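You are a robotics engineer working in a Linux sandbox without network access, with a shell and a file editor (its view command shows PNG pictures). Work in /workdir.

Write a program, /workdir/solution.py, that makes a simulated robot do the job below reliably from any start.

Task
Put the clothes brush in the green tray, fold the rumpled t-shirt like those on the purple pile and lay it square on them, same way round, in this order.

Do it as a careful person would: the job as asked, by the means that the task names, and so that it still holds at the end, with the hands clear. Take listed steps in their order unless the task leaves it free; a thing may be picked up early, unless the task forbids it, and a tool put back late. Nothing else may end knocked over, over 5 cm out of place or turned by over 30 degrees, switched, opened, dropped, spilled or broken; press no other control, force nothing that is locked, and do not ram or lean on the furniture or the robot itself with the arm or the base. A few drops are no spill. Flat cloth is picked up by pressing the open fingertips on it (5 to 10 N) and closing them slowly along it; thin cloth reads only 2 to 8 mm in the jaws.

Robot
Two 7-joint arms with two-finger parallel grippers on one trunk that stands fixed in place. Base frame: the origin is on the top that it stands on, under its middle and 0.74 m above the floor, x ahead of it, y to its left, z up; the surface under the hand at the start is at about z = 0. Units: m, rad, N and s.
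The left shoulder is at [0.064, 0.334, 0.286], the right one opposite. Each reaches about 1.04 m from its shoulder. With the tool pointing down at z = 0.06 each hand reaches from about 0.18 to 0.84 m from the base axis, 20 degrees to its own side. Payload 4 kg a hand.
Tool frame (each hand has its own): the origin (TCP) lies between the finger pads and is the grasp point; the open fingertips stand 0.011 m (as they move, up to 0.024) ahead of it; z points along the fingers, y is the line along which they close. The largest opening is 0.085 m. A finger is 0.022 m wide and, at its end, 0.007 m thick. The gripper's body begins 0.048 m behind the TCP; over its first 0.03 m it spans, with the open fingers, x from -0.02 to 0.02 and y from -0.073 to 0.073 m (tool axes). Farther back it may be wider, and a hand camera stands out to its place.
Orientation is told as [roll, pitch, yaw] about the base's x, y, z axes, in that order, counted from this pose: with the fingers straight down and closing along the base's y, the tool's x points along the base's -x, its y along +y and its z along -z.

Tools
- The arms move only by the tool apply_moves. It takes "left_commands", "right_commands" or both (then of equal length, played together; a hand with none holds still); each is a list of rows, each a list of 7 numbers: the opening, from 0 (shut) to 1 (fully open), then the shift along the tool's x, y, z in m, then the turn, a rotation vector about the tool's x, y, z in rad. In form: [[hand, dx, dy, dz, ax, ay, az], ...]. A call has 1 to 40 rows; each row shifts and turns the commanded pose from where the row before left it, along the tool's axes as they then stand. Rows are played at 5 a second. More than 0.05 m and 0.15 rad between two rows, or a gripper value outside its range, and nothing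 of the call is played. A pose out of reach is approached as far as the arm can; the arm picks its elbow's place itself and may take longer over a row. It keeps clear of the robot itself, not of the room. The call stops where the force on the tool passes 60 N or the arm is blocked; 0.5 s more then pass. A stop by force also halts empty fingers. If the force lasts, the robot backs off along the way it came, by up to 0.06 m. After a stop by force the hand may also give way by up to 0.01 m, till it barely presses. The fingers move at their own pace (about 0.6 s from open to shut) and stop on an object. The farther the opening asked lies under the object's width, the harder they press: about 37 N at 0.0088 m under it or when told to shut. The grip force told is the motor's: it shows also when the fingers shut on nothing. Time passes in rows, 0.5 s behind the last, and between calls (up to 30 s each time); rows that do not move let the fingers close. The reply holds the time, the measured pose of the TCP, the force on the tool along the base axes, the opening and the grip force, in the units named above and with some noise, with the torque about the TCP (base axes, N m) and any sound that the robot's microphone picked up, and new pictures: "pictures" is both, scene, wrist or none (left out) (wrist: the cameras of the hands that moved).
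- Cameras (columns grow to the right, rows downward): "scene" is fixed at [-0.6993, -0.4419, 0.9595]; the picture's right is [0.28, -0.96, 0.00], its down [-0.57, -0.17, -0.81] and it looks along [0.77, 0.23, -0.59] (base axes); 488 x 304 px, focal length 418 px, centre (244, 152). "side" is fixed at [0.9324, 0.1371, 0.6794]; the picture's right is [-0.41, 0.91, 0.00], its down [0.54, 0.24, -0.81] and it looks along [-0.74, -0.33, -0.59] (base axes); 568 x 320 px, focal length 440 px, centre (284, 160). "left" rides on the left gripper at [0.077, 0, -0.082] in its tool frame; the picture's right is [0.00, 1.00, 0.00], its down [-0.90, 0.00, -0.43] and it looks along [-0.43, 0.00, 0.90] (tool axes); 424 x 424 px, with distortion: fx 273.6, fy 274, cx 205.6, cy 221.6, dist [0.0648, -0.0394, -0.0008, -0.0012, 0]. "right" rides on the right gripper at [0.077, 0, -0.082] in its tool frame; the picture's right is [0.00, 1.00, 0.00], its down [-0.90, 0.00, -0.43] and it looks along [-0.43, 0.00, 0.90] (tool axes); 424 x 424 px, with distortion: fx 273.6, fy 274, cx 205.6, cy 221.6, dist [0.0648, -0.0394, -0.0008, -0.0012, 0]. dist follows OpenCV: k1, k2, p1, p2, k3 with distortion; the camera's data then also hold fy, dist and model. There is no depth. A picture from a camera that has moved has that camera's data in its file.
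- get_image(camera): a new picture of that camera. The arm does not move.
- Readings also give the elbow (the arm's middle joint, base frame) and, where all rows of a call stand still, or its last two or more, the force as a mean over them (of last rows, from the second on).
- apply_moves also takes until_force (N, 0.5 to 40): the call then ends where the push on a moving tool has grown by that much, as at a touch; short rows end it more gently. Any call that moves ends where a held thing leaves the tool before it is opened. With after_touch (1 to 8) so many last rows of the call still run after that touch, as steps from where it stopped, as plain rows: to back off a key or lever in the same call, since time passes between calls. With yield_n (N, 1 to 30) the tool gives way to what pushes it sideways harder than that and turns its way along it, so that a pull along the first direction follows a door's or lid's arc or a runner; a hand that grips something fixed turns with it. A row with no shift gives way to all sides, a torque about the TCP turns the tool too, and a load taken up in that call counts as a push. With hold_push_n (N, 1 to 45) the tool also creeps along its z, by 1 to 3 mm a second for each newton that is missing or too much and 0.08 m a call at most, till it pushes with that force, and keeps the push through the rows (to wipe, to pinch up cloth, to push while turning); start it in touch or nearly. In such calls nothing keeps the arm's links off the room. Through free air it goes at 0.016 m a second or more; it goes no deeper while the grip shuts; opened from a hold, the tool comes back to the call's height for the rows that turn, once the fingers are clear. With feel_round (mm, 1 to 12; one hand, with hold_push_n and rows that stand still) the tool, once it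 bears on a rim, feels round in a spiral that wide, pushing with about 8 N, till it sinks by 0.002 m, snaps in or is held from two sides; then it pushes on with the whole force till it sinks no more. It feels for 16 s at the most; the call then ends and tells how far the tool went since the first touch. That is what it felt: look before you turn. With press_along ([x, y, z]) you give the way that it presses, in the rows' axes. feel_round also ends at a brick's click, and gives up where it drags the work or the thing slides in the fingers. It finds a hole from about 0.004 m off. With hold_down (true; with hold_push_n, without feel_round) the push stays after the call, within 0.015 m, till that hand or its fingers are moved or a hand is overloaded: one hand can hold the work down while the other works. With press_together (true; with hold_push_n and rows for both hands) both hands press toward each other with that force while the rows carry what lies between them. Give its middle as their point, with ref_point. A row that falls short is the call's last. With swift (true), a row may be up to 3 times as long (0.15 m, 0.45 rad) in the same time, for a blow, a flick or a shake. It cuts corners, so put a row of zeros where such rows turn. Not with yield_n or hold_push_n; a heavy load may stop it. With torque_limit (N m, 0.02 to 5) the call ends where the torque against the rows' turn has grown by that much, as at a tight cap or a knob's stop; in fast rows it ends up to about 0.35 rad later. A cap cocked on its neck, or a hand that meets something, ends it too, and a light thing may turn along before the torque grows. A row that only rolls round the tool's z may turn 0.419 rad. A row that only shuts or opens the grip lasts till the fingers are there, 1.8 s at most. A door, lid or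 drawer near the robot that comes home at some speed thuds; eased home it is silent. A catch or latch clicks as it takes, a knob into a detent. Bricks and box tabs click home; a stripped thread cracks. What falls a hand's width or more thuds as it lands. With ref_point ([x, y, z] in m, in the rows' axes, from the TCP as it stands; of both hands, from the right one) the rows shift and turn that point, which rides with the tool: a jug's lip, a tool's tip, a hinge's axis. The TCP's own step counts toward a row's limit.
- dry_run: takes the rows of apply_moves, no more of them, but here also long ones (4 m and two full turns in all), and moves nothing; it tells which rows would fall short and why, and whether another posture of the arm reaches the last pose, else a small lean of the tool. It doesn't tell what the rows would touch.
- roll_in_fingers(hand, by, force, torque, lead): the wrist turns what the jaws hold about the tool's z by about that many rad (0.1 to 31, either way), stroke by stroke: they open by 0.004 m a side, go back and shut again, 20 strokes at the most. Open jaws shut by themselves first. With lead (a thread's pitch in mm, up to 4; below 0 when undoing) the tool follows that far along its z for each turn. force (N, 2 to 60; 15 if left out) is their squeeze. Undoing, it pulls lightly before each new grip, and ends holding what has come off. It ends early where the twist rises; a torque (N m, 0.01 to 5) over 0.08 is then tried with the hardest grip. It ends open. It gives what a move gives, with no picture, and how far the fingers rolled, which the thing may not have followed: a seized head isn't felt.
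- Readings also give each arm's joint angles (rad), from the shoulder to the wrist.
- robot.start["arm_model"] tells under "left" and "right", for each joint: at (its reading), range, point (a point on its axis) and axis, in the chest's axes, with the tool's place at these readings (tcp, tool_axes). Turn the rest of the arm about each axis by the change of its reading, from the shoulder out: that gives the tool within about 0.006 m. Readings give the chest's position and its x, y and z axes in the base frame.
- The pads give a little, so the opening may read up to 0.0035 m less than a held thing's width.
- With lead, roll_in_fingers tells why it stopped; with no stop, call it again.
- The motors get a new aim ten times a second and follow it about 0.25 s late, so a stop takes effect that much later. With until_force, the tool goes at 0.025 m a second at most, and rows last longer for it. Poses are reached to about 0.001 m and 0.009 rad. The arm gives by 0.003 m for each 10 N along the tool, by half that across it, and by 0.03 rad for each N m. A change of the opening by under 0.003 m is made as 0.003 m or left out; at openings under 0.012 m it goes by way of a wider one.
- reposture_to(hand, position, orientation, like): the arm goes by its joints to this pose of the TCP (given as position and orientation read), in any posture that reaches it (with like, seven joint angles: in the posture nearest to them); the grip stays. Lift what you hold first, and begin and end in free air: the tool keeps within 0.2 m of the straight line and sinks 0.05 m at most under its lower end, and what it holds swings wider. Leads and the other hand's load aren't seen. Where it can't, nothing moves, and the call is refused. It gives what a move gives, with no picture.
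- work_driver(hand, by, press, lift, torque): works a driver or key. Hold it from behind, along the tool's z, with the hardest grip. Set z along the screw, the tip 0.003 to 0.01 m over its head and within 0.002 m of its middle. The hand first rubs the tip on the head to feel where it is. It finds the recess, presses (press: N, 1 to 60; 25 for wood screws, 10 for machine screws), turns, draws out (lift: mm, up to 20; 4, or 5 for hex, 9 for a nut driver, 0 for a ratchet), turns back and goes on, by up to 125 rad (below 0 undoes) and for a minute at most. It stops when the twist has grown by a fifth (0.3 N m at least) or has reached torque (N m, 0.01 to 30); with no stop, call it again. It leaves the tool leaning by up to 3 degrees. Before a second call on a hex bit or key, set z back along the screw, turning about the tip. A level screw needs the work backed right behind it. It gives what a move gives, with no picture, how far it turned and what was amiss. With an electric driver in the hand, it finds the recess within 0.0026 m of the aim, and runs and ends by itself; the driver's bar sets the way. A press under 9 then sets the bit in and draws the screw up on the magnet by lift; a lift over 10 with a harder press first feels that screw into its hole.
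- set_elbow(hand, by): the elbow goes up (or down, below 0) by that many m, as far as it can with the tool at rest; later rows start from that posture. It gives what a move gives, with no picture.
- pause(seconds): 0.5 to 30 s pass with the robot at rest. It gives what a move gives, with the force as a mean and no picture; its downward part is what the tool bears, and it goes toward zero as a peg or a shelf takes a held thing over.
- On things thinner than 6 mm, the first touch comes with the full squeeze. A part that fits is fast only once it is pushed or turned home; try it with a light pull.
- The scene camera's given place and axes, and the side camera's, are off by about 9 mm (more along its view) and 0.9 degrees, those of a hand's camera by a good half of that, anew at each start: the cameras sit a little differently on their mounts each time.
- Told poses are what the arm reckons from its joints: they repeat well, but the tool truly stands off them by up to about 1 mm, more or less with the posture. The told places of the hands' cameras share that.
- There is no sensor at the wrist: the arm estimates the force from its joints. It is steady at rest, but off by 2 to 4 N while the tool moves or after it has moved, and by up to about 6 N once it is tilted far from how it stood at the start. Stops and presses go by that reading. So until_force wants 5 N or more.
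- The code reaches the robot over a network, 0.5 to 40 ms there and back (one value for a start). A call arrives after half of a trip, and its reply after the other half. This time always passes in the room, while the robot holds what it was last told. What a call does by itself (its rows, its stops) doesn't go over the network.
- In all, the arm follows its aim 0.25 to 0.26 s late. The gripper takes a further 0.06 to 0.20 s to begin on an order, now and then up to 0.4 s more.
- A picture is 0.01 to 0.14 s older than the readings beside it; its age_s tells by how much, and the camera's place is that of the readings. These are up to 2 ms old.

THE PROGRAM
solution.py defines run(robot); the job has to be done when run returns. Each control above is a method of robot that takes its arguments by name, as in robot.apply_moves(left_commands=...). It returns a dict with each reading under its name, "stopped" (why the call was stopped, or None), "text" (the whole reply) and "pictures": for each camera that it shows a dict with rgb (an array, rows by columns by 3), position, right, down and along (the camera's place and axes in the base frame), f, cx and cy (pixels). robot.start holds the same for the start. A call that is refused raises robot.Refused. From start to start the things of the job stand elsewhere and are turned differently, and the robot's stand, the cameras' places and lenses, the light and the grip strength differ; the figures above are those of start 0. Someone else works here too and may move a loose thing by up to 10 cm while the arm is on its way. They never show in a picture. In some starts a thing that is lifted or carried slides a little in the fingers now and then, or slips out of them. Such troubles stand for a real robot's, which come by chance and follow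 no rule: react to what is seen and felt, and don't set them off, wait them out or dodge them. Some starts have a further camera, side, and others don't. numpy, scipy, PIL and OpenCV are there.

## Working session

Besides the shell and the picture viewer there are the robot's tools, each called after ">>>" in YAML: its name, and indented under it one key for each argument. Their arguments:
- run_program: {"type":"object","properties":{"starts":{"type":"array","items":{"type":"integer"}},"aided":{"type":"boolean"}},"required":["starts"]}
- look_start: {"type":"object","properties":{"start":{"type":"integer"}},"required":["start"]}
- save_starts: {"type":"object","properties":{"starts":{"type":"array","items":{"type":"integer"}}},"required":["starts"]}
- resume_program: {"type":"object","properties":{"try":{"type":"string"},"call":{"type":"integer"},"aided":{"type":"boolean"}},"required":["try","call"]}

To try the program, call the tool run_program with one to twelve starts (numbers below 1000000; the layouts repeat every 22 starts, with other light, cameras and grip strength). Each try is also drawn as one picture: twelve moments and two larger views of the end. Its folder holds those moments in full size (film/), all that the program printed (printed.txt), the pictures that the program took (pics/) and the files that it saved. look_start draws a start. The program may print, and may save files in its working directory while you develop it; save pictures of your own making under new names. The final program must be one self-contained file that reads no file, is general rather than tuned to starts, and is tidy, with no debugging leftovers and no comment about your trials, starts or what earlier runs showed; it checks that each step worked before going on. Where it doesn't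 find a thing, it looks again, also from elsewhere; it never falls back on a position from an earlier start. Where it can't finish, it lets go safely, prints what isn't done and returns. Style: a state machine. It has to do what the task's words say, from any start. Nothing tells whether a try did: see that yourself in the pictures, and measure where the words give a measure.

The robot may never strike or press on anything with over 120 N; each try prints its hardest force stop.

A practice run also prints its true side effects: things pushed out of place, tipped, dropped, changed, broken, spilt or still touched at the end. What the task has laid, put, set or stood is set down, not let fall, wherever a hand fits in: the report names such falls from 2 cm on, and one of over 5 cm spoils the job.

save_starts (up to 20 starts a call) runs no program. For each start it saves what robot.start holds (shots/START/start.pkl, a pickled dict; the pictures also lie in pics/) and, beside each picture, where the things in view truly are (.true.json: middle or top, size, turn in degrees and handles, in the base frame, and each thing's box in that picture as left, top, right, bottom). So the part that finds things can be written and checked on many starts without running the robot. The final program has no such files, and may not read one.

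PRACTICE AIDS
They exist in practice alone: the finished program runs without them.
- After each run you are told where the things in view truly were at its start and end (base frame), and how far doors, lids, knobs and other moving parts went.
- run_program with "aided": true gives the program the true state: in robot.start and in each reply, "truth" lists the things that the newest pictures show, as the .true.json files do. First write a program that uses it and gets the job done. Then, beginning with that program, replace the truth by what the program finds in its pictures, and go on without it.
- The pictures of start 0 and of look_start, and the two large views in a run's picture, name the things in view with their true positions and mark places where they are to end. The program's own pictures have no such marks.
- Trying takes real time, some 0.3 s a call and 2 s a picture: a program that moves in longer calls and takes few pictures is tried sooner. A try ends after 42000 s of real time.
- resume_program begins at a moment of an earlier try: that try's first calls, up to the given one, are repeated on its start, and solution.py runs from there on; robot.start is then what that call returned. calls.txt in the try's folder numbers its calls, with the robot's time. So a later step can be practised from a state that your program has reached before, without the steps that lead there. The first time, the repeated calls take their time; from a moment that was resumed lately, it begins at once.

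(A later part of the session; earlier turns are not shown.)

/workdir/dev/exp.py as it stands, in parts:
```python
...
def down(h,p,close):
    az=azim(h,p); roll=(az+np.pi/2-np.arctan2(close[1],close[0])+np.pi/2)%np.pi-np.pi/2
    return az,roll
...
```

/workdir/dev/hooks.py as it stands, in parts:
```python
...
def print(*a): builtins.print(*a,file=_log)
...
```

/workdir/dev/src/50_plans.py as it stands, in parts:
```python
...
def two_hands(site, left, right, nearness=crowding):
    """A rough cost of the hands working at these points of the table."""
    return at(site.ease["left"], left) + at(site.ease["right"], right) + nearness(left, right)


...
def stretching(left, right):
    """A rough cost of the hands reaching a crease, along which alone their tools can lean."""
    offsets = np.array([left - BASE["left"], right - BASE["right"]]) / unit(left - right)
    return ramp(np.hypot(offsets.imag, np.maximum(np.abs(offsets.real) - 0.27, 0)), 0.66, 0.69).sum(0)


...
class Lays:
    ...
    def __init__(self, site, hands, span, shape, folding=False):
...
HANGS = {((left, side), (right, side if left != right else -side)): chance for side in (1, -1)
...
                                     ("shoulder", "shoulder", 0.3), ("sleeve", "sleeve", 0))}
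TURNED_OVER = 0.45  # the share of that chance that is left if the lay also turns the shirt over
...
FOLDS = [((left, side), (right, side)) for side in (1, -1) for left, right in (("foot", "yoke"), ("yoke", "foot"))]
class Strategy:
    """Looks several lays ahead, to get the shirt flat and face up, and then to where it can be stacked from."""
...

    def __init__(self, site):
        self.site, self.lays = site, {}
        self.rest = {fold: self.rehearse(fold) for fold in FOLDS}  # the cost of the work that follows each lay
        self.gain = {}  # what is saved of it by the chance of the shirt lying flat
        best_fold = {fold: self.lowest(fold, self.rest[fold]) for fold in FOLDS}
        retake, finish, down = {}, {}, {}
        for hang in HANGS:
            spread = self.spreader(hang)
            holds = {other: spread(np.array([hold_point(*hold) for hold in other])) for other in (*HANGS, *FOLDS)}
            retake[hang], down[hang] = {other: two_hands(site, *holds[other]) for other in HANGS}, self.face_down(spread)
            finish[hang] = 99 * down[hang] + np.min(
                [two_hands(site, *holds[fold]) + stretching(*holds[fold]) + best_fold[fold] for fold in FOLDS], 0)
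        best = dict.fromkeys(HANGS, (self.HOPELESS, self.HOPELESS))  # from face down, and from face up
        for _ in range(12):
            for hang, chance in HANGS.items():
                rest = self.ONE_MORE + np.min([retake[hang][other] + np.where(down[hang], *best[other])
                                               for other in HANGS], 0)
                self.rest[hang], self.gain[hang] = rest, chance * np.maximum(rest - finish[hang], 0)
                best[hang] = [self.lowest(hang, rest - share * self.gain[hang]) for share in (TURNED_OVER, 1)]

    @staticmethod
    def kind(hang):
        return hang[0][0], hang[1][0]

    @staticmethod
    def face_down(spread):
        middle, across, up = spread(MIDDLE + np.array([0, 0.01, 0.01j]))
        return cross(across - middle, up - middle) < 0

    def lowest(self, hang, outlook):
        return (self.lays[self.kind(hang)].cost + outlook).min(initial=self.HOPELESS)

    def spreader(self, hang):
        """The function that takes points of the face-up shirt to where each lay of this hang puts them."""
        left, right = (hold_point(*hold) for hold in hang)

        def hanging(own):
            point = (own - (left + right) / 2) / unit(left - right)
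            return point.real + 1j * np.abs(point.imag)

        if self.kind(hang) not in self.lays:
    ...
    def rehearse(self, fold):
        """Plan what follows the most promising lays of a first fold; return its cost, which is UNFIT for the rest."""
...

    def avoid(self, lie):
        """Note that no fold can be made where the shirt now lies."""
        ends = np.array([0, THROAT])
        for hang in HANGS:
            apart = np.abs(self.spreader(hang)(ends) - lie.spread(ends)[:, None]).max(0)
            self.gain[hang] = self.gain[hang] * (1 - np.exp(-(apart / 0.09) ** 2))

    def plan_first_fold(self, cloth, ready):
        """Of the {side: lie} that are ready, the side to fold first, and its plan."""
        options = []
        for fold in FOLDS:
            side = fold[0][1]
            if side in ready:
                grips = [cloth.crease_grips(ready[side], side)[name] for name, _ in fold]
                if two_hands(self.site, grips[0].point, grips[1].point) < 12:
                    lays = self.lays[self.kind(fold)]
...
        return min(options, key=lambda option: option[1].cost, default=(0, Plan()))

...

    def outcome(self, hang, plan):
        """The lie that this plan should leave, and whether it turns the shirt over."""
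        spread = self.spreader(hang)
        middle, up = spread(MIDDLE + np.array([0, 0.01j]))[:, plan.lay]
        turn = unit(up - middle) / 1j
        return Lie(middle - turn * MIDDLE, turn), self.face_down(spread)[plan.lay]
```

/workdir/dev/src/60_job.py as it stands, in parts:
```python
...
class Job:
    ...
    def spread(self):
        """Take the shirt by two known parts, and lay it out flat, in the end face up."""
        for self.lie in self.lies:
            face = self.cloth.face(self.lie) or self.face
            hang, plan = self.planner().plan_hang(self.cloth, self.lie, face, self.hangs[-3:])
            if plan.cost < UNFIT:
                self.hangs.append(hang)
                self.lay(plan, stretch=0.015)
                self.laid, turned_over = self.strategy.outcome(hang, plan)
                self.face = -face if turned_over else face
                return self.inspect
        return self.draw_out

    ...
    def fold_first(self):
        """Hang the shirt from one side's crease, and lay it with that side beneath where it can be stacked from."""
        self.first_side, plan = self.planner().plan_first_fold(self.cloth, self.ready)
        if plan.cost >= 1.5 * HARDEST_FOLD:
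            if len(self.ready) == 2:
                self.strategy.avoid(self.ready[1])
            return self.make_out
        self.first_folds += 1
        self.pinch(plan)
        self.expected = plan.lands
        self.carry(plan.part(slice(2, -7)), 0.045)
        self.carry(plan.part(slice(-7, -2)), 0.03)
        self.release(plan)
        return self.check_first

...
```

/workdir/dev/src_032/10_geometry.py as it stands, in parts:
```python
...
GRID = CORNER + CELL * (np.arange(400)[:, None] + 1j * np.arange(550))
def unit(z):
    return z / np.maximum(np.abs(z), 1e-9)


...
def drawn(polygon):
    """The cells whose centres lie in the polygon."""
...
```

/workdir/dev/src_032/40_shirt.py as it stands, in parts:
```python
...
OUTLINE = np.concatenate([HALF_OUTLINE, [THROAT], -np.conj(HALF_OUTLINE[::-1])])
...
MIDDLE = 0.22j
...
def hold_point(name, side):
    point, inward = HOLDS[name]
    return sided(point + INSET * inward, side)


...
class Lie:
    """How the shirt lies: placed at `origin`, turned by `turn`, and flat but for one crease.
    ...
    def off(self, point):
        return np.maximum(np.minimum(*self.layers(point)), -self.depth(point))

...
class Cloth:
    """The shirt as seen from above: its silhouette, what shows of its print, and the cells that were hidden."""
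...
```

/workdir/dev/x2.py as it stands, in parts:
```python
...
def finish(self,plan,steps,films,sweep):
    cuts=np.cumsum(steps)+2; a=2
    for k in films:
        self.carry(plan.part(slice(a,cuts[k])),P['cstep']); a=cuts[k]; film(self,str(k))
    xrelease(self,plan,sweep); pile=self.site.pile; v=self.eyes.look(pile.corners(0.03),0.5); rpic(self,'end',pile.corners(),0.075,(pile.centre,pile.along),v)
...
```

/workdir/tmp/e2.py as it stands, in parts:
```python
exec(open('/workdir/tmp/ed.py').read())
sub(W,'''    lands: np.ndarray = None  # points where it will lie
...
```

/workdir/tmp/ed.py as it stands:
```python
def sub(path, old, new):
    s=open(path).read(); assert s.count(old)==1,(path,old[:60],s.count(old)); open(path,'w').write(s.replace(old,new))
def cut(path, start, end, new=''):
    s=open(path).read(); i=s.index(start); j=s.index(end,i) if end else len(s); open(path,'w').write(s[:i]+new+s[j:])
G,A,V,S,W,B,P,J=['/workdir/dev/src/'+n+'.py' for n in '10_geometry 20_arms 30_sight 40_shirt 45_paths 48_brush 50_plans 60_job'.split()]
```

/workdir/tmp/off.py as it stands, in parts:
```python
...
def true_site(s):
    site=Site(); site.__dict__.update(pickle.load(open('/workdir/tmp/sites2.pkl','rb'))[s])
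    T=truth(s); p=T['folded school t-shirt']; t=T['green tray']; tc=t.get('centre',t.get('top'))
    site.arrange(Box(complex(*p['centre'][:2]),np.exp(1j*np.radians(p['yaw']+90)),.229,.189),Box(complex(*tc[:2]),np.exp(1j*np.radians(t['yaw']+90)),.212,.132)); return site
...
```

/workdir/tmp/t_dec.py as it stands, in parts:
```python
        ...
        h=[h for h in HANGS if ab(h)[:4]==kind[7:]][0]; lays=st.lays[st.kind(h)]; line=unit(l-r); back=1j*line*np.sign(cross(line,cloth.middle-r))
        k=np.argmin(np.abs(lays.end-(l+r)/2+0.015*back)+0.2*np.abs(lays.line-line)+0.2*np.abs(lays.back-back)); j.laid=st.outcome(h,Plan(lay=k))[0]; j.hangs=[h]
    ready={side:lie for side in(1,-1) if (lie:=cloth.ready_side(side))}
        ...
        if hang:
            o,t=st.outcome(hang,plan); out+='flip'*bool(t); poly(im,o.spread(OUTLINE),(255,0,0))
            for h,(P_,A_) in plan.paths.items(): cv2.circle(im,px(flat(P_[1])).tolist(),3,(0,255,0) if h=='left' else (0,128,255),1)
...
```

View /workdir/tmp/a.png

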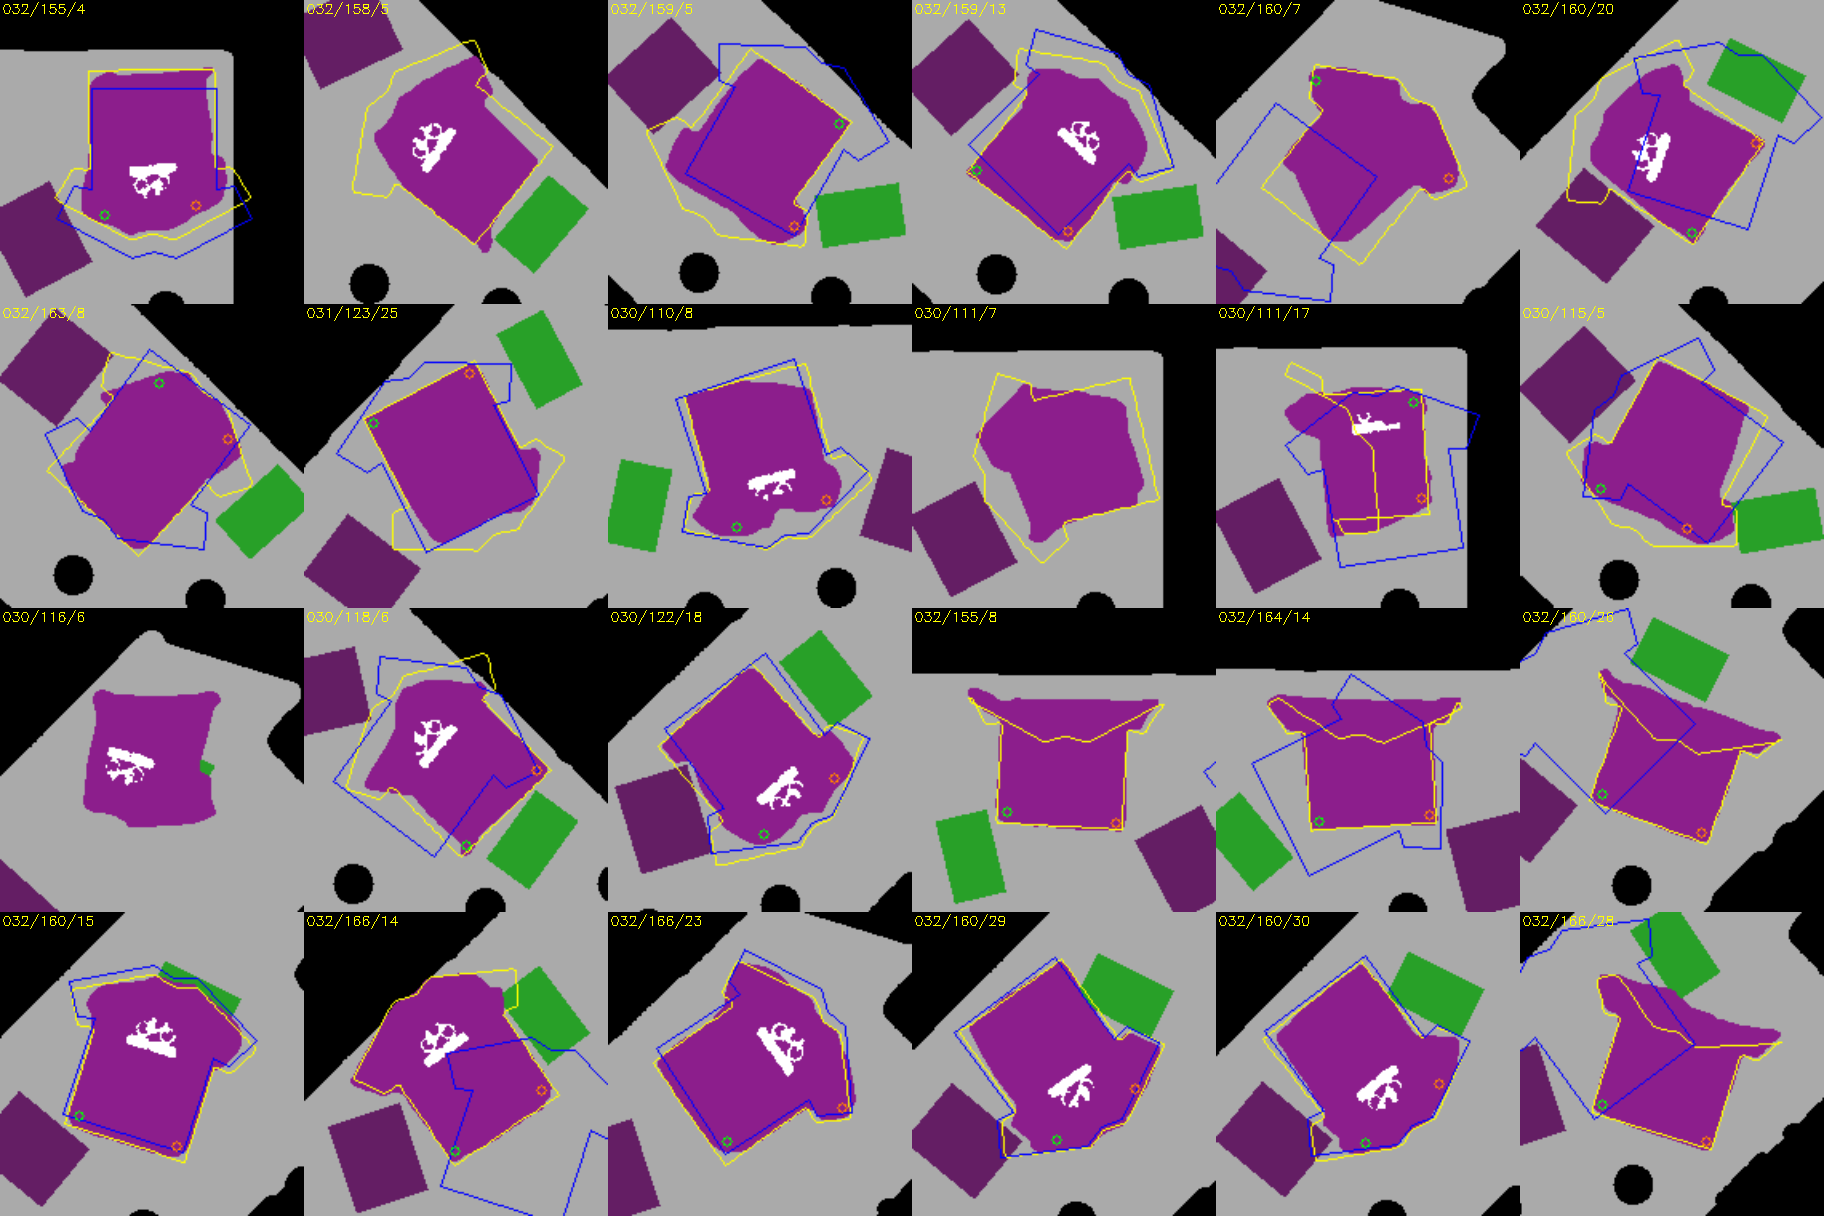

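```bash
cd /workdir && cat > tmp/e3.py <<'E'
exec(open('/workdir/tmp/ed.py').read())
cut(P,'    def __init__(self, site):\n        self.site, self.lays = site','    @staticmethod\n    def kind','''    def __init__(self, site):
        self.site, self.lays = site, {}
        self.rest = {fold: self.rehearse(fold) for fold in FOLDS}  # the cost of the work that follows each lay
        self.gain = {}  # what is saved of it by the chance of the shirt lying flat
        self.retake, self.finish, self.down, self.axis = {}, {}, {}, {}
        for hang in HANGS:
            spread = self.spreader(hang)
            holds = {other: spread(np.array([hold_point(*hold) for hold in other])) for other in (*HANGS, *FOLDS)}
            self.down[hang], self.axis[hang] = self.face_down(spread), spread(np.array([0.03j, MIDDLE]))
            self.retake[hang] = {other: two_hands(site, *holds[other]) for other in HANGS}
            self.finish[hang] = 99 * self.down[hang] + np.min(
                [two_hands(site, *holds[fold]) + stretching(*holds[fold]) + self.lowest(fold, self.rest[fold])
                 for fold in FOLDS], 0)
        self.weigh()
        self.confirm()

    def weigh(self):
        """Work out the costs that follow each lay, from those of finishing after it."""
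        best = dict.fromkeys(HANGS, (self.HOPELESS, self.HOPELESS))  # from face down, and from face up
        for _ in range(12):
            for hang, chance in HANGS.items():
                rest = self.ONE_MORE + np.min([self.retake[hang][other] + np.where(self.down[hang], *best[other])
                                               for other in HANGS], 0)
                self.rest[hang], self.gain[hang] = rest, chance * np.maximum(rest - self.finish[hang], 0)
                best[hang] = [self.lowest(hang, rest - share * self.gain[hang]) for share in (TURNED_OVER, 1)]

    def confirm(self):
        """Plan the first fold from the most promising places, and correct the rough costs by it."""
        tried, nothing = dict.fromkeys(HANGS, 0), np.zeros(GRID.shape, bool)
        for _ in range(3 * self.REHEARSALS):
            costs = {hang: self.lays[self.kind(hang)].cost + self.rest[hang] - self.gain[hang]
                     + 99 * (self.gain[hang] < 0.5) + tried[hang] for hang in HANGS}
            hang = min(HANGS, key=lambda hang: costs[hang].min(initial=np.inf))
            if costs[hang].min(initial=np.inf) > self.HOPELESS:
                return
            k = costs[hang].argmin()
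            lie = self.outcome(hang, k)[0]
            plan = self.plan_first_fold(Cloth(drawn(lie.spread(OUTLINE)), nothing, nothing), {1: lie, -1: lie})[1]
            if DEBUG: print('%s %.1f est %.1f true %.1f'%(hang,costs[hang][k],self.finish[hang][k],plan.cost),np.round(lie.spread(MIDDLE),2),round(np.degrees(np.angle(1j*lie.turn))))
            self.learn(lie, plan.cost - 2)
            tried = {hang: tried[hang] + 99 * self.likeness(hang, lie) ** 4 + 2 * self.likeness(hang, lie) for hang in HANGS}

    def likeness(self, hang, lie):
        """Near 1 for the lays of this hang that leave the shirt in this lie."""
        return np.exp(-(np.abs(self.axis[hang] - lie.spread(np.array([[0.03j], [MIDDLE]]))).max(0) / 0.05) ** 2)

    def learn(self, lie, cost):
        """Note what finishing costs from this lie."""
        for hang in HANGS:
            self.finish[hang] += self.likeness(hang, lie) * np.maximum(min(cost, self.HOPELESS) - self.finish[hang], 0)
        self.weigh()

''')
cut(P,'    def avoid(self','    def plan_first_fold')
sub(P,'''    def outcome(self, hang, plan):
        """The lie that this plan should leave, and whether it turns the shirt over."""
        spread = self.spreader(hang)
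        middle, up = spread(MIDDLE + np.array([0, 0.01j]))[:, plan.lay]
        turn = unit(up - middle) / 1j
        return Lie(middle - turn * MIDDLE, turn), self.face_down(spread)[plan.lay]
''','''    def outcome(self, hang, k):
        """The lie that one lay of this hang should leave, and whether it turns the shirt over."""
        low, middle = self.axis[hang][:, k]
        turn = unit(middle - low) / 1j
        return Lie(middle - turn * MIDDLE, turn), self.down[hang][k]
''')
sub(J,"self.strategy.outcome(hang, plan)","self.strategy.outcome(hang, plan.lay)")
sub(J,"self.strategy.avoid(self.ready[1])","self.strategy.learn(self.ready[1], plan.cost)")
E
python3 tmp/e3.py; sed -i 's/st.outcome(h,Plan(lay=k))/st.outcome(h,k)/; s/st.outcome(hang,plan)/st.outcome(hang,plan.lay)/' tmp/t_dec.py; cat > tmp/t_cf.py <<'E'
exec(open('/workdir/tmp/off.py').read())
DEBUG=1
for s in map(int,sys.argv[1:]):
    t=time.time(); print('layout',s); st=Strategy(true_site(s)); print('%.0f s'%(time.time()-t))
E
export OMP_NUM_THREADS=1 OPENBLAS_NUM_THREADS=1; (python3 tmp/t_cf.py 6 > tmp/o1.txt 2>&1 &  python3 tmp/t_cf.py 12 > tmp/o2.txt 2>&1; wait); cat tmp/o1.txt tmp/o2.txt | sed "s/[(',)]//g"
```

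```text
layout 6
hem -1 hem 1 14.0 est 3.7 true 5.2 0.35-0.37j -81
hem 1 sleeve 1 15.0 est 3.7 true 5.5 0.31-0.45j -102
hem -1 hem 1 15.1 est 4.6 true 5.6 0.58-0.42j -36
hem 1 hem -1 15.3 est 4.5 true 10.8 0.07-0.32j 153
hem -1 hem 1 15.7 est 7.0 true 6.5 0.3-0.45j -36
hem 1 sleeve 1 15.8 est 3.8 true 5.9 0.59-0.42j -57
hem 1 sleeve 1 16.0 est 3.9 true 50.0 0.48-0.39j -57
hem -1 hem 1 16.2 est 7.0 true 6.4 0.61-0.44j -18
hem 1 hem -1 16.8 est 6.1 true 43.2 0.14-0.35j 153
hem 1 sleeve 1 16.8 est 3.6 true 5.6 0.35-0.48j -102
hem -1 sleeve -1 16.9 est 4.3 true 50.0 0.62-0.45j -105
hem 1 hem -1 16.9 est 5.4 true 6.9 0.35-0.37j 90
hem -1 hem 1 17.1 est 6.2 true 6.4 0.32-0.51j -45
hem -1 hem 1 17.2 est 7.6 true 50.0 0.5-0.36j -9
hem 1 hem -1 17.2 est 5.9 true 9.1 0.31-0.4j 162
hem -1 hem 1 17.5 est 8.3 true 9.3 0.33-0.39j -18
hem -1 hem 1 17.5 est 10.3 true 7.7 0.48-0.2j 54
hem 1 sleeve 1 17.8 est 4.3 true 6.2 0.6-0.43j -84
hem 1 hem -1 17.9 est 6.8 true 20.0 0.28-0.42j 153
hem 1 sleeve 1 18.0 est 4.6 true 6.7 0.65-0.47j -48
shoulder 1 shoulder -1 18.1 est 3.7 true 46.7 0.43-0.29j -135
hem -1 sleeve -1 18.5 est 4.2 true 7.7 0.16-0.39j -114
hem 1 sleeve 1 18.8 est 3.8 true 6.8 0.4-0.46j -111
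hem -1 hem 1 18.9 est 10.0 true 7.3 0.39-0.36j 0
hem 1 hem -1 19.0 est 8.1 true 8.9 0.2-0.4j 135
hem 1 sleeve 1 19.5 est 3.7 true 5.6 0.41-0.53j -84
sleeve -1 hem -1 19.6 est 6.0 true 10.5 0.59-0.4j 102
sleeve -1 hem -1 19.7 est 5.5 true 7.0 0.42-0.36j 84
hem -1 hem 1 19.8 est 8.6 true 7.7 0.38-0.43j -18
hem -1 sleeve -1 19.8 est 5.6 true 50.0 0.23-0.43j -150
shoulder -1 shoulder 1 20.0 est 3.7 true 5.6 0.29-0.41j -81
hem 1 sleeve 1 20.0 est 9.7 true 50.0 0.5-0.35j -66
hem -1 hem 1 20.1 est 10.9 true 50.0 0.58-0.46j -9
hem 1 sleeve 1 20.2 est 4.4 true 6.2 0.65-0.47j -66
shoulder 1 shoulder -1 20.4 est 5.5 true 50.0 0.48-0.28j -153
sleeve -1 hem -1 20.4 est 5.4 true 7.0 0.33-0.38j 75
49 s
layout 12
hem 1 sleeve 1 15.2 est 3.4 true 4.8 0.32-0.45j -102
hem -1 hem 1 15.8 est 3.9 true 50.0 0.56-0.31j -36
hem 1 hem -1 16.2 est 6.2 true 50.0 0.31-0.37j 162
hem -1 hem 1 16.2 est 6.1 true 5.7 0.28-0.48j -45
hem 1 sleeve 1 16.3 est 3.8 true 5.5 0.58-0.42j -57
hem 1 hem -1 16.4 est 5.7 true 50.0 0.09-0.33j 162
hem -1 hem 1 16.8 est 5.8 true 10.8 0.59-0.41j -27
hem -1 hem 1 17.4 est 8.9 true 10.9 0.61-0.44j -9
hem -1 hem 1 17.4 est 7.5 true 7.3 0.37-0.41j -18
hem 1 sleeve 1 17.5 est 3.7 true 5.0 0.6-0.4j -75
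hem 1 sleeve 1 17.6 est 4.7 true 7.0 0.47-0.37j -75
hem 1 sleeve 1 17.9 est 3.6 true 5.3 0.35-0.46j -111
hem -1 sleeve -1 18.3 est 4.9 true 7.7 0.61-0.46j -105
hem 1 hem -1 18.3 est 7.6 true 50.0 0.2-0.39j 144
shoulder 1 shoulder -1 18.3 est 4.7 true 7.5 0.42-0.31j -144
hem -1 hem 1 18.4 est 9.5 true 12.0 0.34-0.33j 0
hem 1 sleeve 1 18.4 est 3.8 true 4.8 0.33-0.37j -75
hem 1 sleeve 1 18.5 est 4.1 true 6.5 0.64-0.47j -57
hem -1 hem 1 18.5 est 5.8 true 50.0 0.53-0.33j -18
hem -1 sleeve -1 18.9 est 3.4 true 5.6 0.18-0.37j -105
hem -1 hem 1 18.9 est 9.1 true 5.9 0.45-0.25j 18
hem -1 hem 1 19.0 est 6.6 true 50.0 0.34-0.47j -36
hem 1 sleeve 1 19.7 est 3.7 true 5.4 0.4-0.52j -93
hem -1 hem 1 19.8 est 7.0 true 6.6 0.09-0.35j -63
hem -1 hem 1 19.8 est 16.3 true 39.0 0.5-0.23j 36
shoulder 1 shoulder -1 19.9 est 4.5 true 7.2 0.47-0.26j -135
hem 1 sleeve 1 19.9 est 5.6 true 9.9 0.41-0.32j -66
hem 1 sleeve 1 20.0 est 5.0 true 7.0 0.52-0.33j -84
hem -1 sleeve -1 20.3 est 5.7 true 50.0 0.1-0.33j -132
shoulder 1 shoulder -1 20.4 est 4.6 true 10.3 0.47-0.27j -162
hem 1 sleeve 1 20.6 est 3.3 true 4.7 0.32-0.41j -93
hem -1 sleeve -1 20.7 est 6.2 true 9.1 0.34-0.31j -150
hem 1 sleeve 1 20.8 est 3.6 true 5.1 0.39-0.41j -111
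hem -1 sleeve -1 21.0 est 4.2 true 5.8 0.22-0.44j -123
hem 1 sleeve 1 21.1 est 5.3 true 5.9 0.63-0.46j -39
hem -1 hem 1 21.3 est 10.8 true 7.1 0.4-0.29j 18
44 s
```

```bash
cd /workdir && wc -l dev/src/*.py && cat dev/build.sh && cat dev/v16.py && cat dev/mockall.sh && cat dev/src/50_plans.py
```

```text
   167 dev/src/10_geometry.py
   298 dev/src/20_arms.py
   327 dev/src/30_sight.py
   250 dev/src/40_shirt.py
   118 dev/src/45_paths.py
    34 dev/src/48_brush.py
   363 dev/src/50_plans.py
   456 dev/src/60_job.py
  2013 total
#!/bin/bash
# usage: build.sh [variant file]  -> dev build with hooks; build.sh final -> clean build
cd /workdir
if [ "$1" = final ]; then cat dev/src/*.py > solution.py; else cat dev/src/*.py dev/hooks.py $1 > solution.py; echo "finish_hooks()" >> solution.py; fi
python3 -m py_compile solution.py && wc -l solution.py
Job.MAX_PINCHES=30
#!/bin/bash
printf '%s\n' "$@" | xargs -P2 -n1 env OMP_NUM_THREADS=1 OPENBLAS_NUM_THREADS=1 python3 /workdir/dev/mock.py 2>&1 | cut -c1-400
# ----------------------------------------------------------------------------- planning the folds

# The shirt lies face up. Each fold is made by pinching up its crease, so that the flap hangs, and by setting the
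# crease down again with the flap beneath. The first side fold also takes the shirt to where it can be stacked
# from, and the cross fold is set down on the pile.
LAY_HEIGHT = 0.012  # of the fingertips, where they let go
TUCK = [(0.155, 0.14), (0.004, LAY_HEIGHT)]  # how a crease is set down: distance behind its place, and height
TAUT = 0.008  # a crease is stretched by so much
CHEST, CHEST_SPAN = 0.224, 0.1  # from the collar to the cross fold, and between the two pinches on it
OVERHANG = 0.03  # the folded shirt first hangs so far over the pile's edge, and is then drawn up
HARDEST_FOLD = 20.0  # a plan that costs more is not worth trying


def plan_second_fold(site, foot, yoke, side):
    """Fold a side under where the shirt lies."""
    up = unit(yoke - foot)
    outward = side * up / 1j
    inward, height, taut = through([(0, ON_CLOTH, 0)] + [(*key, TAUT / 2) for key in TUCK], [4, 4]).T
    tracks = [np.column_stack([xyz(point - inward * outward + taut * away, height), np.angle(outward) + 0 * height])
              for point, away in ((foot, -up), (yoke, up))]
    return cheapest(make_plan(site, dict(zip(hands, tracks)), neat=True) for hands in (HANDS, HANDS[::-1]))


def plan_stack(site, start, up, height=0.001):
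    """Lift the strip by its cross fold, carry it to the pile's collar end, and draw it on to the pile."""
    pile, hang = site.pile, CHEST - 0.02
    end = pile.centre - pile.along * (PILE_LENGTH / 2 - 0.028)  # the cross fold rolls out when it is let go
    top, brink, low = PILE_HEIGHT + hang + 0.03, PILE_HEIGHT + hang - OVERHANG, PILE_HEIGHT + 0.022
    keys = [(start, height), (start, 0.7 * hang), (start, top), (end + (hang + 0.035) * pile.along, top),
            (end + (hang + 0.035) * pile.along, brink + 0.005), (end + (hang - 0.02) * pile.along, brink),
            (end + 0.015 * pile.along, low + 0.006), (end, low)]
    plans = []
    for way in (1, -1):
        first, last = np.angle(way * up), np.angle(way * pile.along)
        early = np.clip(last - first, -0.55, 0.55)
        angles = [first, first + early / 2, first + early] + [last] * 5
        x, y, height, angle = through([(point.real, point.imag, z, turn) for (point, z), turn in zip(keys, angles)],
                                      [2, 2, 6, 1, 1, 4, 1]).T
        across = 0.5j * CHEST_SPAN * np.exp(1j * angle)
        plans.append(make_plan(site, {hand: np.column_stack([xyz(x + 1j * y + SIDE[hand] * across, height), angle])
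                                      for hand in HANDS}, neat=True, sweep=0))
    return cheapest(plans)


# ----------------------------------------------------------------------------- planning where to lay the shirt

DRAG = 0.055  # cloth that is laid down is pulled this much farther, to smooth it
LIFT_ROWS = 5


def crowding(left, right):
    """The cost of the arms' nearness, with the hands above these points."""
    apart = np.minimum(off_segment(left, BASE["right"], right), off_segment(right, BASE["left"], left))
    crossed = ((cross(left - BASE["left"], BASE["right"] - BASE["left"])
                * cross(left - BASE["left"], right - BASE["left"]) < 0)
               & (cross(right - BASE["right"], BASE["left"] - BASE["right"])
                  * cross(right - BASE["right"], left - BASE["right"]) < 0))
    return ramp(apart, 0.22, 0.135) + 9 * crossed


def elbowing(left, right):
    """The same for points so near each other that the tools have to lean apart."""
    middle = (left + right) / 2
    natural = unit(unit(BASE["left"] - middle) - unit(BASE["right"] - middle))
    reach = np.maximum(np.abs(left - BASE["left"]), np.abs(right - BASE["right"]))
    return ramp(reach, 0.6, 0.76) + ramp(dot(natural, unit(left - right)), 0.25, -0.15)


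def two_hands(site, left, right, nearness=crowding):
    """A rough cost of the hands working at these points of the table."""
    return at(site.ease["left"], left) + at(site.ease["right"], right) + nearness(left, right)


def any_two_hands(site, *stops, nearness=crowding):
    """The same for pairs of points in turn, whichever hand takes which."""
    return np.min([np.max([two_hands(site, *pair[::way], nearness) for pair in stops], 0) for way in (1, -1)], 0)


def stretching(left, right):
    """A rough cost of the hands reaching a crease, along which alone their tools can lean."""
    offsets = np.array([left - BASE["left"], right - BASE["right"]]) / unit(left - right)
    return ramp(np.hypot(offsets.imag, np.maximum(np.abs(offsets.real) - 0.27, 0)), 0.66, 0.69).sum(0)


def aloft(site, hand, point):
    """A rough cost of a hand being high above a point."""
    reach = np.abs(point - BASE[hand])
    return (ramp(reach, 0.78, 0.93) + ramp(reach, 0.24, 0.15) + ramp(off_segment(0, BASE[hand], point), 0.2, 0.12)
            + ramp(off_segment(BASE[OTHER[hand]], BASE[hand], point), 0.26, 0.16) + ramp(at(site.tall, point), 0.08, 0.05))


def finishing_cost(site, spread, side):
    """A rough cost of folding this side and stacking a shirt whose own points `spread` takes to the table."""
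    crease, pile = np.array([hold_point("foot", side), hold_point("yoke", side)]), site.pile
    pair = np.array([0.5, -0.5]) * CHEST_SPAN
    at_pile = np.array([max(elbowing(*(pile.centre + pile.along * (end + 1j * way * pair))) for end in (-0.09, 0.14))
                        for way in (1, -1)])
    return (any_two_hands(site, spread(crease), spread(crease - side * TUCK[0][0]))
            + np.min([two_hands(site, *spread(1j * (NECK.imag - CHEST) - way * pair), elbowing) + extra
                      for way, extra in zip((1, -1), at_pile - at_pile.min())], 0))


class Lays:
    """The places where cloth that hangs from the hands could be laid, and what they cost.

    `shape` has points of the laid cloth: x from the right hand to the left one, y behind the hands.
    Cloth that is `folding` hangs from a crease.
    """

    def __init__(self, site, hands, span, shape, folding=False):
        self.site, self.span, self.shape, self.folding = site, span, shape, folding
        self.length = shape.imag.max()
        self.rear = self.length + DRAG + 0.03  # so far behind its place the cloth is let down
        self.end, self.back, side = (values.ravel() for values in np.meshgrid(
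            GRID[::4, ::4][site.room[::4, ::4] > 0.02], np.exp(1j * np.arange(40) * np.pi / 20), (1, -1)[:len(hands)]))
        self.line = self.back / (1j * side)
        self.cost = 0.6 * sum(at(site.ease[hand], self.place(SIDE[hand] * span / 2)) for hand in hands)
        self.keep(self.cost < 3)
        stops = {hand: self.place(SIDE[hand] * span / 2 + 1j * np.linspace(0, self.rear, 7)) for hand in hands}
        for hand in hands:
            skimmed = self.place(SIDE[hand] * span / 2 + 1j * np.linspace(0.015 - SWEEP, DRAG + 0.04, 5))
            self.cost += 0.6 * aloft(site, hand, stops[hand][1:]).max(0) + ramp(at(site.room, skimmed).min(0), 0.05, 0.02)
        if len(hands) == 2:
            self.cost += 0.6 * crowding(**stops)[[0, -1]].sum(0)
        self.keep(self.cost < 4)
        for room, shift, weight, most in ((site.room, 0, 1.0, 0.03), (site.clear, 1j * (DRAG + 0.015), 0.5, 0.07)):
            room = at(room, self.place(shape + shift))
            cramped = ramp(room, 0.035, 0.0)
            self.cost += weight * (0.5 * cramped.max(0) + 3 * cramped.mean(0))
            self.keep(room.min(0) > -most)
        self.keep(np.argsort(self.cost)[:30000 if folding else 8000])

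    def keep(self, which):
        self.end, self.back, self.line, self.cost = (values[which] for values in
                                                     (self.end, self.back, self.line, self.cost))

    def place(self, points):
        """Where each lay takes these points of the shape."""
        return self.end + np.multiply.outer(np.real(points), self.line) + np.multiply.outer(np.imag(points), self.back)

    def unlike(self, k):
        """How far each lay is from this one."""
        return np.abs(self.end - self.end[k]) + 0.15 * (np.abs(self.back - self.back[k]) + np.abs(self.line - self.line[k]))

    def tracks(self, k, grips, middle):
        """Lift the cloth until it hangs, carry it over, and pull it down along the table."""
        points, low = [grip.point for grip in grips.values()], min(grip.height for grip in grips.values())
        centre, first_line = np.mean(points), points[0] - points[-1]
        start, finish = np.angle(first_line / 1j), np.angle(self.line[k] / 1j)
        top = self.length + 0.07
        # The way down: distance behind the place, height, and the rows that lead there.
        descent = [(self.rear, top, 7), (self.rear - 0.01, self.length + 0.02, 1)]
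        if self.folding:
            span = abs(first_line) + TAUT
            descent += [(DRAG + 0.175, 0.16, 2), (*TUCK[0], 2), (*TUCK[1], 4)]
        else:
            span = self.span
            descent += [(DRAG + 0.09, 0.09, 4), (DRAG + 0.035, 0.035, 2), (0.035, 0.03, 2), (0.015, LAY_HEIGHT, 1)]
        keys = [(centre, low, start, abs(first_line), 1), ((centre + middle) / 2, top + low, start, span, 0)]
        keys += [(self.end[k] + behind * self.back[k], height, finish, span, 0) for behind, height, _ in descent]
        x, y, height, angle, width, twisted = through([(point.real, point.imag, *rest) for point, *rest in keys],
                                                      [LIFT_ROWS] + [rows for _, _, rows in descent]).T
        tracks = {}
        for hand, grip in grips.items():
            point = x + 1j * y + SIDE[hand] * 0.5j * width * np.exp(1j * angle)
            closing = angle if len(grips) == 2 else np.unwrap(np.angle(point - BASE[hand]))
            twist = np.angle((grip.closing / np.exp(1j * closing[0])) ** 2) / 2
            tracks[hand] = np.column_stack([xyz(point, height), closing + twist * (twisted if len(grips) == 2 else 1)])
        return tracks

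    def plan(self, grips, middle, outlook, tries=6):
        """The best plan from these grips, counting the cost of the work to come after each lay."""
        cost, best = self.cost + outlook, Plan()
        for hand, grip in grips.items():
            over = self.place(SIDE[hand] * self.span / 2 + 1j * self.rear)
            cost += 0.3 * aloft(self.site, hand, np.linspace((grip.point + middle) / 2, over, 6)[1:-1]).max(0)
        for _ in range(tries):
            if not len(cost) or cost.min() + 1 > best.cost:
                break
            k = cost.argmin()
            plan = make_plan(self.site, self.tracks(k, grips, middle), self.folding, cost[k])
            best = cheapest([best, replace(plan, lands=self.place(self.shape)[:, k], lay=k)])
            cost[self.unlike(k) < (0.01 if self.folding else 0.12)] = np.inf
        return best


def plan_draw_out(site, middle, grips):
    """Lift the shirt by one of these grips and lay it out as a strip."""
    strip = spaced(np.array([0, 0.08 + 0.2j, 0.06 + 0.38j, 0.52j, -0.06 + 0.38j, -0.08 + 0.2j]), 24)
    best = Plan()
    for hand in HANDS:
        lays = Lays(site, [hand], 0.0, strip)
        outlook = np.mean([any_two_hands(site, lays.place(np.array([0.02j, end]))) for end in (0.42j, 0.5j)], 0)
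        for grip in sorted(grips, key=lambda grip: grip.doubt):
            if aloft(site, hand, grip.point) < 4 and grip.doubt + 1 < best.cost:
                best = cheapest([best, lays.plan({hand: grip}, middle, outlook + grip.doubt, tries=3)])
    return best


def plan_open_strip(site, cloth, ends):
    """Lift a strip by both ends, so that it unrolls, and lay it out."""
    sail = spaced(np.array([0.25, 0.2 + 0.18j, 0.08 + 0.3j, -0.08 + 0.3j, -0.2 + 0.18j, -0.25]), 30)
    lays = Lays(site, HANDS, abs(ends[0].point - ends[1].point) + 0.03, np.append(sail, 0.55 * sail + 0.05j))
    outlook = np.mean([np.minimum(*(extra + any_two_hands(site, lays.place(sided(np.array([end, 0.07 + 0.27j]), side)))
                                    for end, extra in ((0.24, 0), (-0.24, 1)))) for side in (1, -1)], 0)
    return cheapest(lays.plan(dict(zip(HANDS, grips)), cloth.middle, outlook) for grips in (ends, ends[::-1])
                    if two_hands(site, grips[0].point, grips[1].point) < 9)


# The ways to hang the shirt: the left and the right hand's hold, and the chance that it then lies flat.
HANGS = {((left, side), (right, side if left != right else -side)): chance for side in (1, -1)
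         for left, right, chance in (("hem", "hem", 0.7), ("hem", "sleeve", 0.5), ("sleeve", "hem", 0.5),
                                     ("shoulder", "shoulder", 0.3), ("sleeve", "sleeve", 0))}
TURNED_OVER = 0.45  # the share of that chance that is left if the lay also turns the shirt over
# The ways to hang it for the first side fold.
FOLDS = [((left, side), (right, side)) for side in (1, -1) for left, right in (("foot", "yoke"), ("yoke", "foot"))]


class Strategy:
    """Looks several lays ahead, to get the shirt flat and face up, and then to where it can be stacked from."""

    ONE_MORE, HOPELESS, REHEARSALS = 3.0, 40.0, 12

    def __init__(self, site):
        self.site, self.lays = site, {}
        self.rest = {fold: self.rehearse(fold) for fold in FOLDS}  # the cost of the work that follows each lay
        self.gain = {}  # what is saved of it by the chance of the shirt lying flat
        self.retake, self.finish, self.down, self.axis = {}, {}, {}, {}
        for hang in HANGS:
            spread = self.spreader(hang)
            holds = {other: spread(np.array([hold_point(*hold) for hold in other])) for other in (*HANGS, *FOLDS)}
            self.down[hang], self.axis[hang] = self.face_down(spread), spread(np.array([0.03j, MIDDLE]))
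            self.retake[hang] = {other: two_hands(site, *holds[other]) for other in HANGS}
            self.finish[hang] = 99 * self.down[hang] + np.min(
                [two_hands(site, *holds[fold]) + stretching(*holds[fold]) + self.lowest(fold, self.rest[fold])
                 for fold in FOLDS], 0)
        self.weigh()
        self.confirm()

    def weigh(self):
        """Work out the costs that follow each lay, from those of finishing after it."""
        best = dict.fromkeys(HANGS, (self.HOPELESS, self.HOPELESS))  # from face down, and from face up
        for _ in range(12):
            for hang, chance in HANGS.items():
                rest = self.ONE_MORE + np.min([self.retake[hang][other] + np.where(self.down[hang], *best[other])
                                               for other in HANGS], 0)
                self.rest[hang], self.gain[hang] = rest, chance * np.maximum(rest - self.finish[hang], 0)
                best[hang] = [self.lowest(hang, rest - share * self.gain[hang]) for share in (TURNED_OVER, 1)]

    def confirm(self):
        """Plan the first fold from the most promising places, and correct the rough costs by it."""
        tried, nothing = dict.fromkeys(HANGS, 0), np.zeros(GRID.shape, bool)
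        for _ in range(3 * self.REHEARSALS):
            costs = {hang: self.lays[self.kind(hang)].cost + self.rest[hang] - self.gain[hang]
                     + 99 * (self.gain[hang] < 0.5) + tried[hang] for hang in HANGS}
            hang = min(HANGS, key=lambda hang: costs[hang].min(initial=np.inf))
            if costs[hang].min(initial=np.inf) > self.HOPELESS:
                return
            k = costs[hang].argmin()
            lie = self.outcome(hang, k)[0]
            plan = self.plan_first_fold(Cloth(drawn(lie.spread(OUTLINE)), nothing, nothing), {1: lie, -1: lie})[1]
            if DEBUG: print('%s %.1f est %.1f true %.1f'%(hang,costs[hang][k],self.finish[hang][k],plan.cost),np.round(lie.spread(MIDDLE),2),round(np.degrees(np.angle(1j*lie.turn))))
            self.learn(lie, plan.cost - 2)
            tried = {hang: tried[hang] + 99 * self.likeness(hang, lie) ** 4 + 2 * self.likeness(hang, lie) for hang in HANGS}

    def likeness(self, hang, lie):
        """Near 1 for the lays of this hang that leave the shirt in this lie."""
        return np.exp(-(np.abs(self.axis[hang] - lie.spread(np.array([[0.03j], [MIDDLE]]))).max(0) / 0.05) ** 2)

    def learn(self, lie, cost):
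        """Note what finishing costs from this lie."""
        for hang in HANGS:
            self.finish[hang] += self.likeness(hang, lie) * np.maximum(min(cost, self.HOPELESS) - self.finish[hang], 0)
        self.weigh()

    @staticmethod
    def kind(hang):
        return hang[0][0], hang[1][0]

    @staticmethod
    def face_down(spread):
        middle, across, up = spread(MIDDLE + np.array([0, 0.01, 0.01j]))
        return cross(across - middle, up - middle) < 0

    def lowest(self, hang, outlook):
        return (self.lays[self.kind(hang)].cost + outlook).min(initial=self.HOPELESS)

    def spreader(self, hang):
        """The function that takes points of the face-up shirt to where each lay of this hang puts them."""
        left, right = (hold_point(*hold) for hold in hang)

        def hanging(own):
            point = (own - (left + right) / 2) / unit(left - right)
            return point.real + 1j * np.abs(point.imag)

        if self.kind(hang) not in self.lays:
            outline = spaced(OUTLINE, 36)
            shape = hanging(np.concatenate([OUTLINE, outline, MIDDLE + 0.55 * (outline[::2] - MIDDLE),
                                            np.linspace(left, right, 6)]))
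            if hang[0][0] == hang[1][0]:
                shape = np.clip(shape.real, -0.195, 0.195) + 1j * shape.imag  # loose sleeves need little room
            self.lays[self.kind(hang)] = Lays(self.site, HANDS, abs(left - right), shape, hang in FOLDS)
        return lambda own: self.lays[self.kind(hang)].place(hanging(own))

    def rehearse(self, fold):
        """Plan what follows the most promising lays of a first fold; return its cost, which is UNFIT for the rest."""
        spread, side = self.spreader(fold), -fold[0][1]
        lays = self.lays[self.kind(fold)]
        foot, yoke, chest, collar = spread(np.array([hold_point("foot", side), hold_point("yoke", side),
                                                     1j * (NECK.imag - CHEST), THROAT]))
        estimate = lays.cost + finishing_cost(self.site, spread, side) + 99 * self.face_down(spread)
        outlook = np.full(len(estimate), UNFIT)
        for _ in range(self.REHEARSALS):
            if estimate.min(initial=UNFIT) > self.HOPELESS / 2 or (outlook < 3).sum() >= 4:
                break
            k = estimate.argmin()
            cost = plan_stack(self.site, chest[k], unit(collar[k] - chest[k])).cost
            if cost < HARDEST_FOLD:
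                outlook[k] = 0.6 * (cost + plan_second_fold(self.site, foot[k], yoke[k], side).cost)
            estimate += 4 * min(outlook[k] / 6, 2) * np.exp(-(lays.unlike(k) / 0.12) ** 2) + 99 * (lays.unlike(k) < 0.05)
        return outlook

    def plan_first_fold(self, cloth, ready):
        """Of the {side: lie} that are ready, the side to fold first, and its plan."""
        options = []
        for fold in FOLDS:
            side = fold[0][1]
            if side in ready:
                grips = [cloth.crease_grips(ready[side], side)[name] for name, _ in fold]
                if two_hands(self.site, grips[0].point, grips[1].point) < 12:
                    lays = self.lays[self.kind(fold)]
                    options.append((side, lays.plan(dict(zip(HANDS, grips)), cloth.middle, self.rest[fold], tries=4)))
        return min(options, key=lambda option: option[1].cost, default=(0, Plan()))

    def plan_hang(self, cloth, lie, face, recent):
        """The next hang and its plan; hangs like the `recent` ones are the less likely to help."""
        options, best = [], (None, Plan())
        for hang in HANGS:
            grips = cloth.hold_grip(lie, *hang), cloth.hold_grip(lie, *hang[::-1])
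            if all(grips) and abs(grips[0].point - grips[1].point) > 0.08:
                mirrored = tuple((name, -side) for name, side in hang)
                opens = lie.falls_open(*(hold_point(*hold) for hold in hang))
                outlook = ((1 + face) / 2 * (self.rest[hang] - opens * self.gain[hang])
                           + (1 - face) / 2 * (self.rest[mirrored] - opens * TURNED_OVER * self.gain[mirrored])
                           + 2 * (not opens)
                           + 0.8 * sum(set(self.kind(hang)) == set(self.kind(other)) for other in recent)
                           + 0.5 * two_hands(self.site, grips[0].point, grips[1].point)
                           + grips[0].doubt + grips[1].doubt)
                lays = self.lays[self.kind(hang)]
                options.append(((lays.cost + outlook).min(initial=UNFIT), hang, lays, grips, outlook))
        for estimate, hang, lays, grips, outlook in sorted(options, key=lambda option: option[0]):
            if estimate + 1 < best[1].cost:
                plan = lays.plan(dict(zip(HANDS, grips)), cloth.middle, outlook)
                best = (hang, plan) if plan.cost < best[1].cost else best
        return best

    def outcome(self, hang, k):
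        """The lie that one lay of this hang should leave, and whether it turns the shirt over."""
        low, middle = self.axis[hang][:, k]
        turn = unit(middle - low) / 1j
        return Lie(middle - turn * MIDDLE, turn), self.down[hang][k]
```

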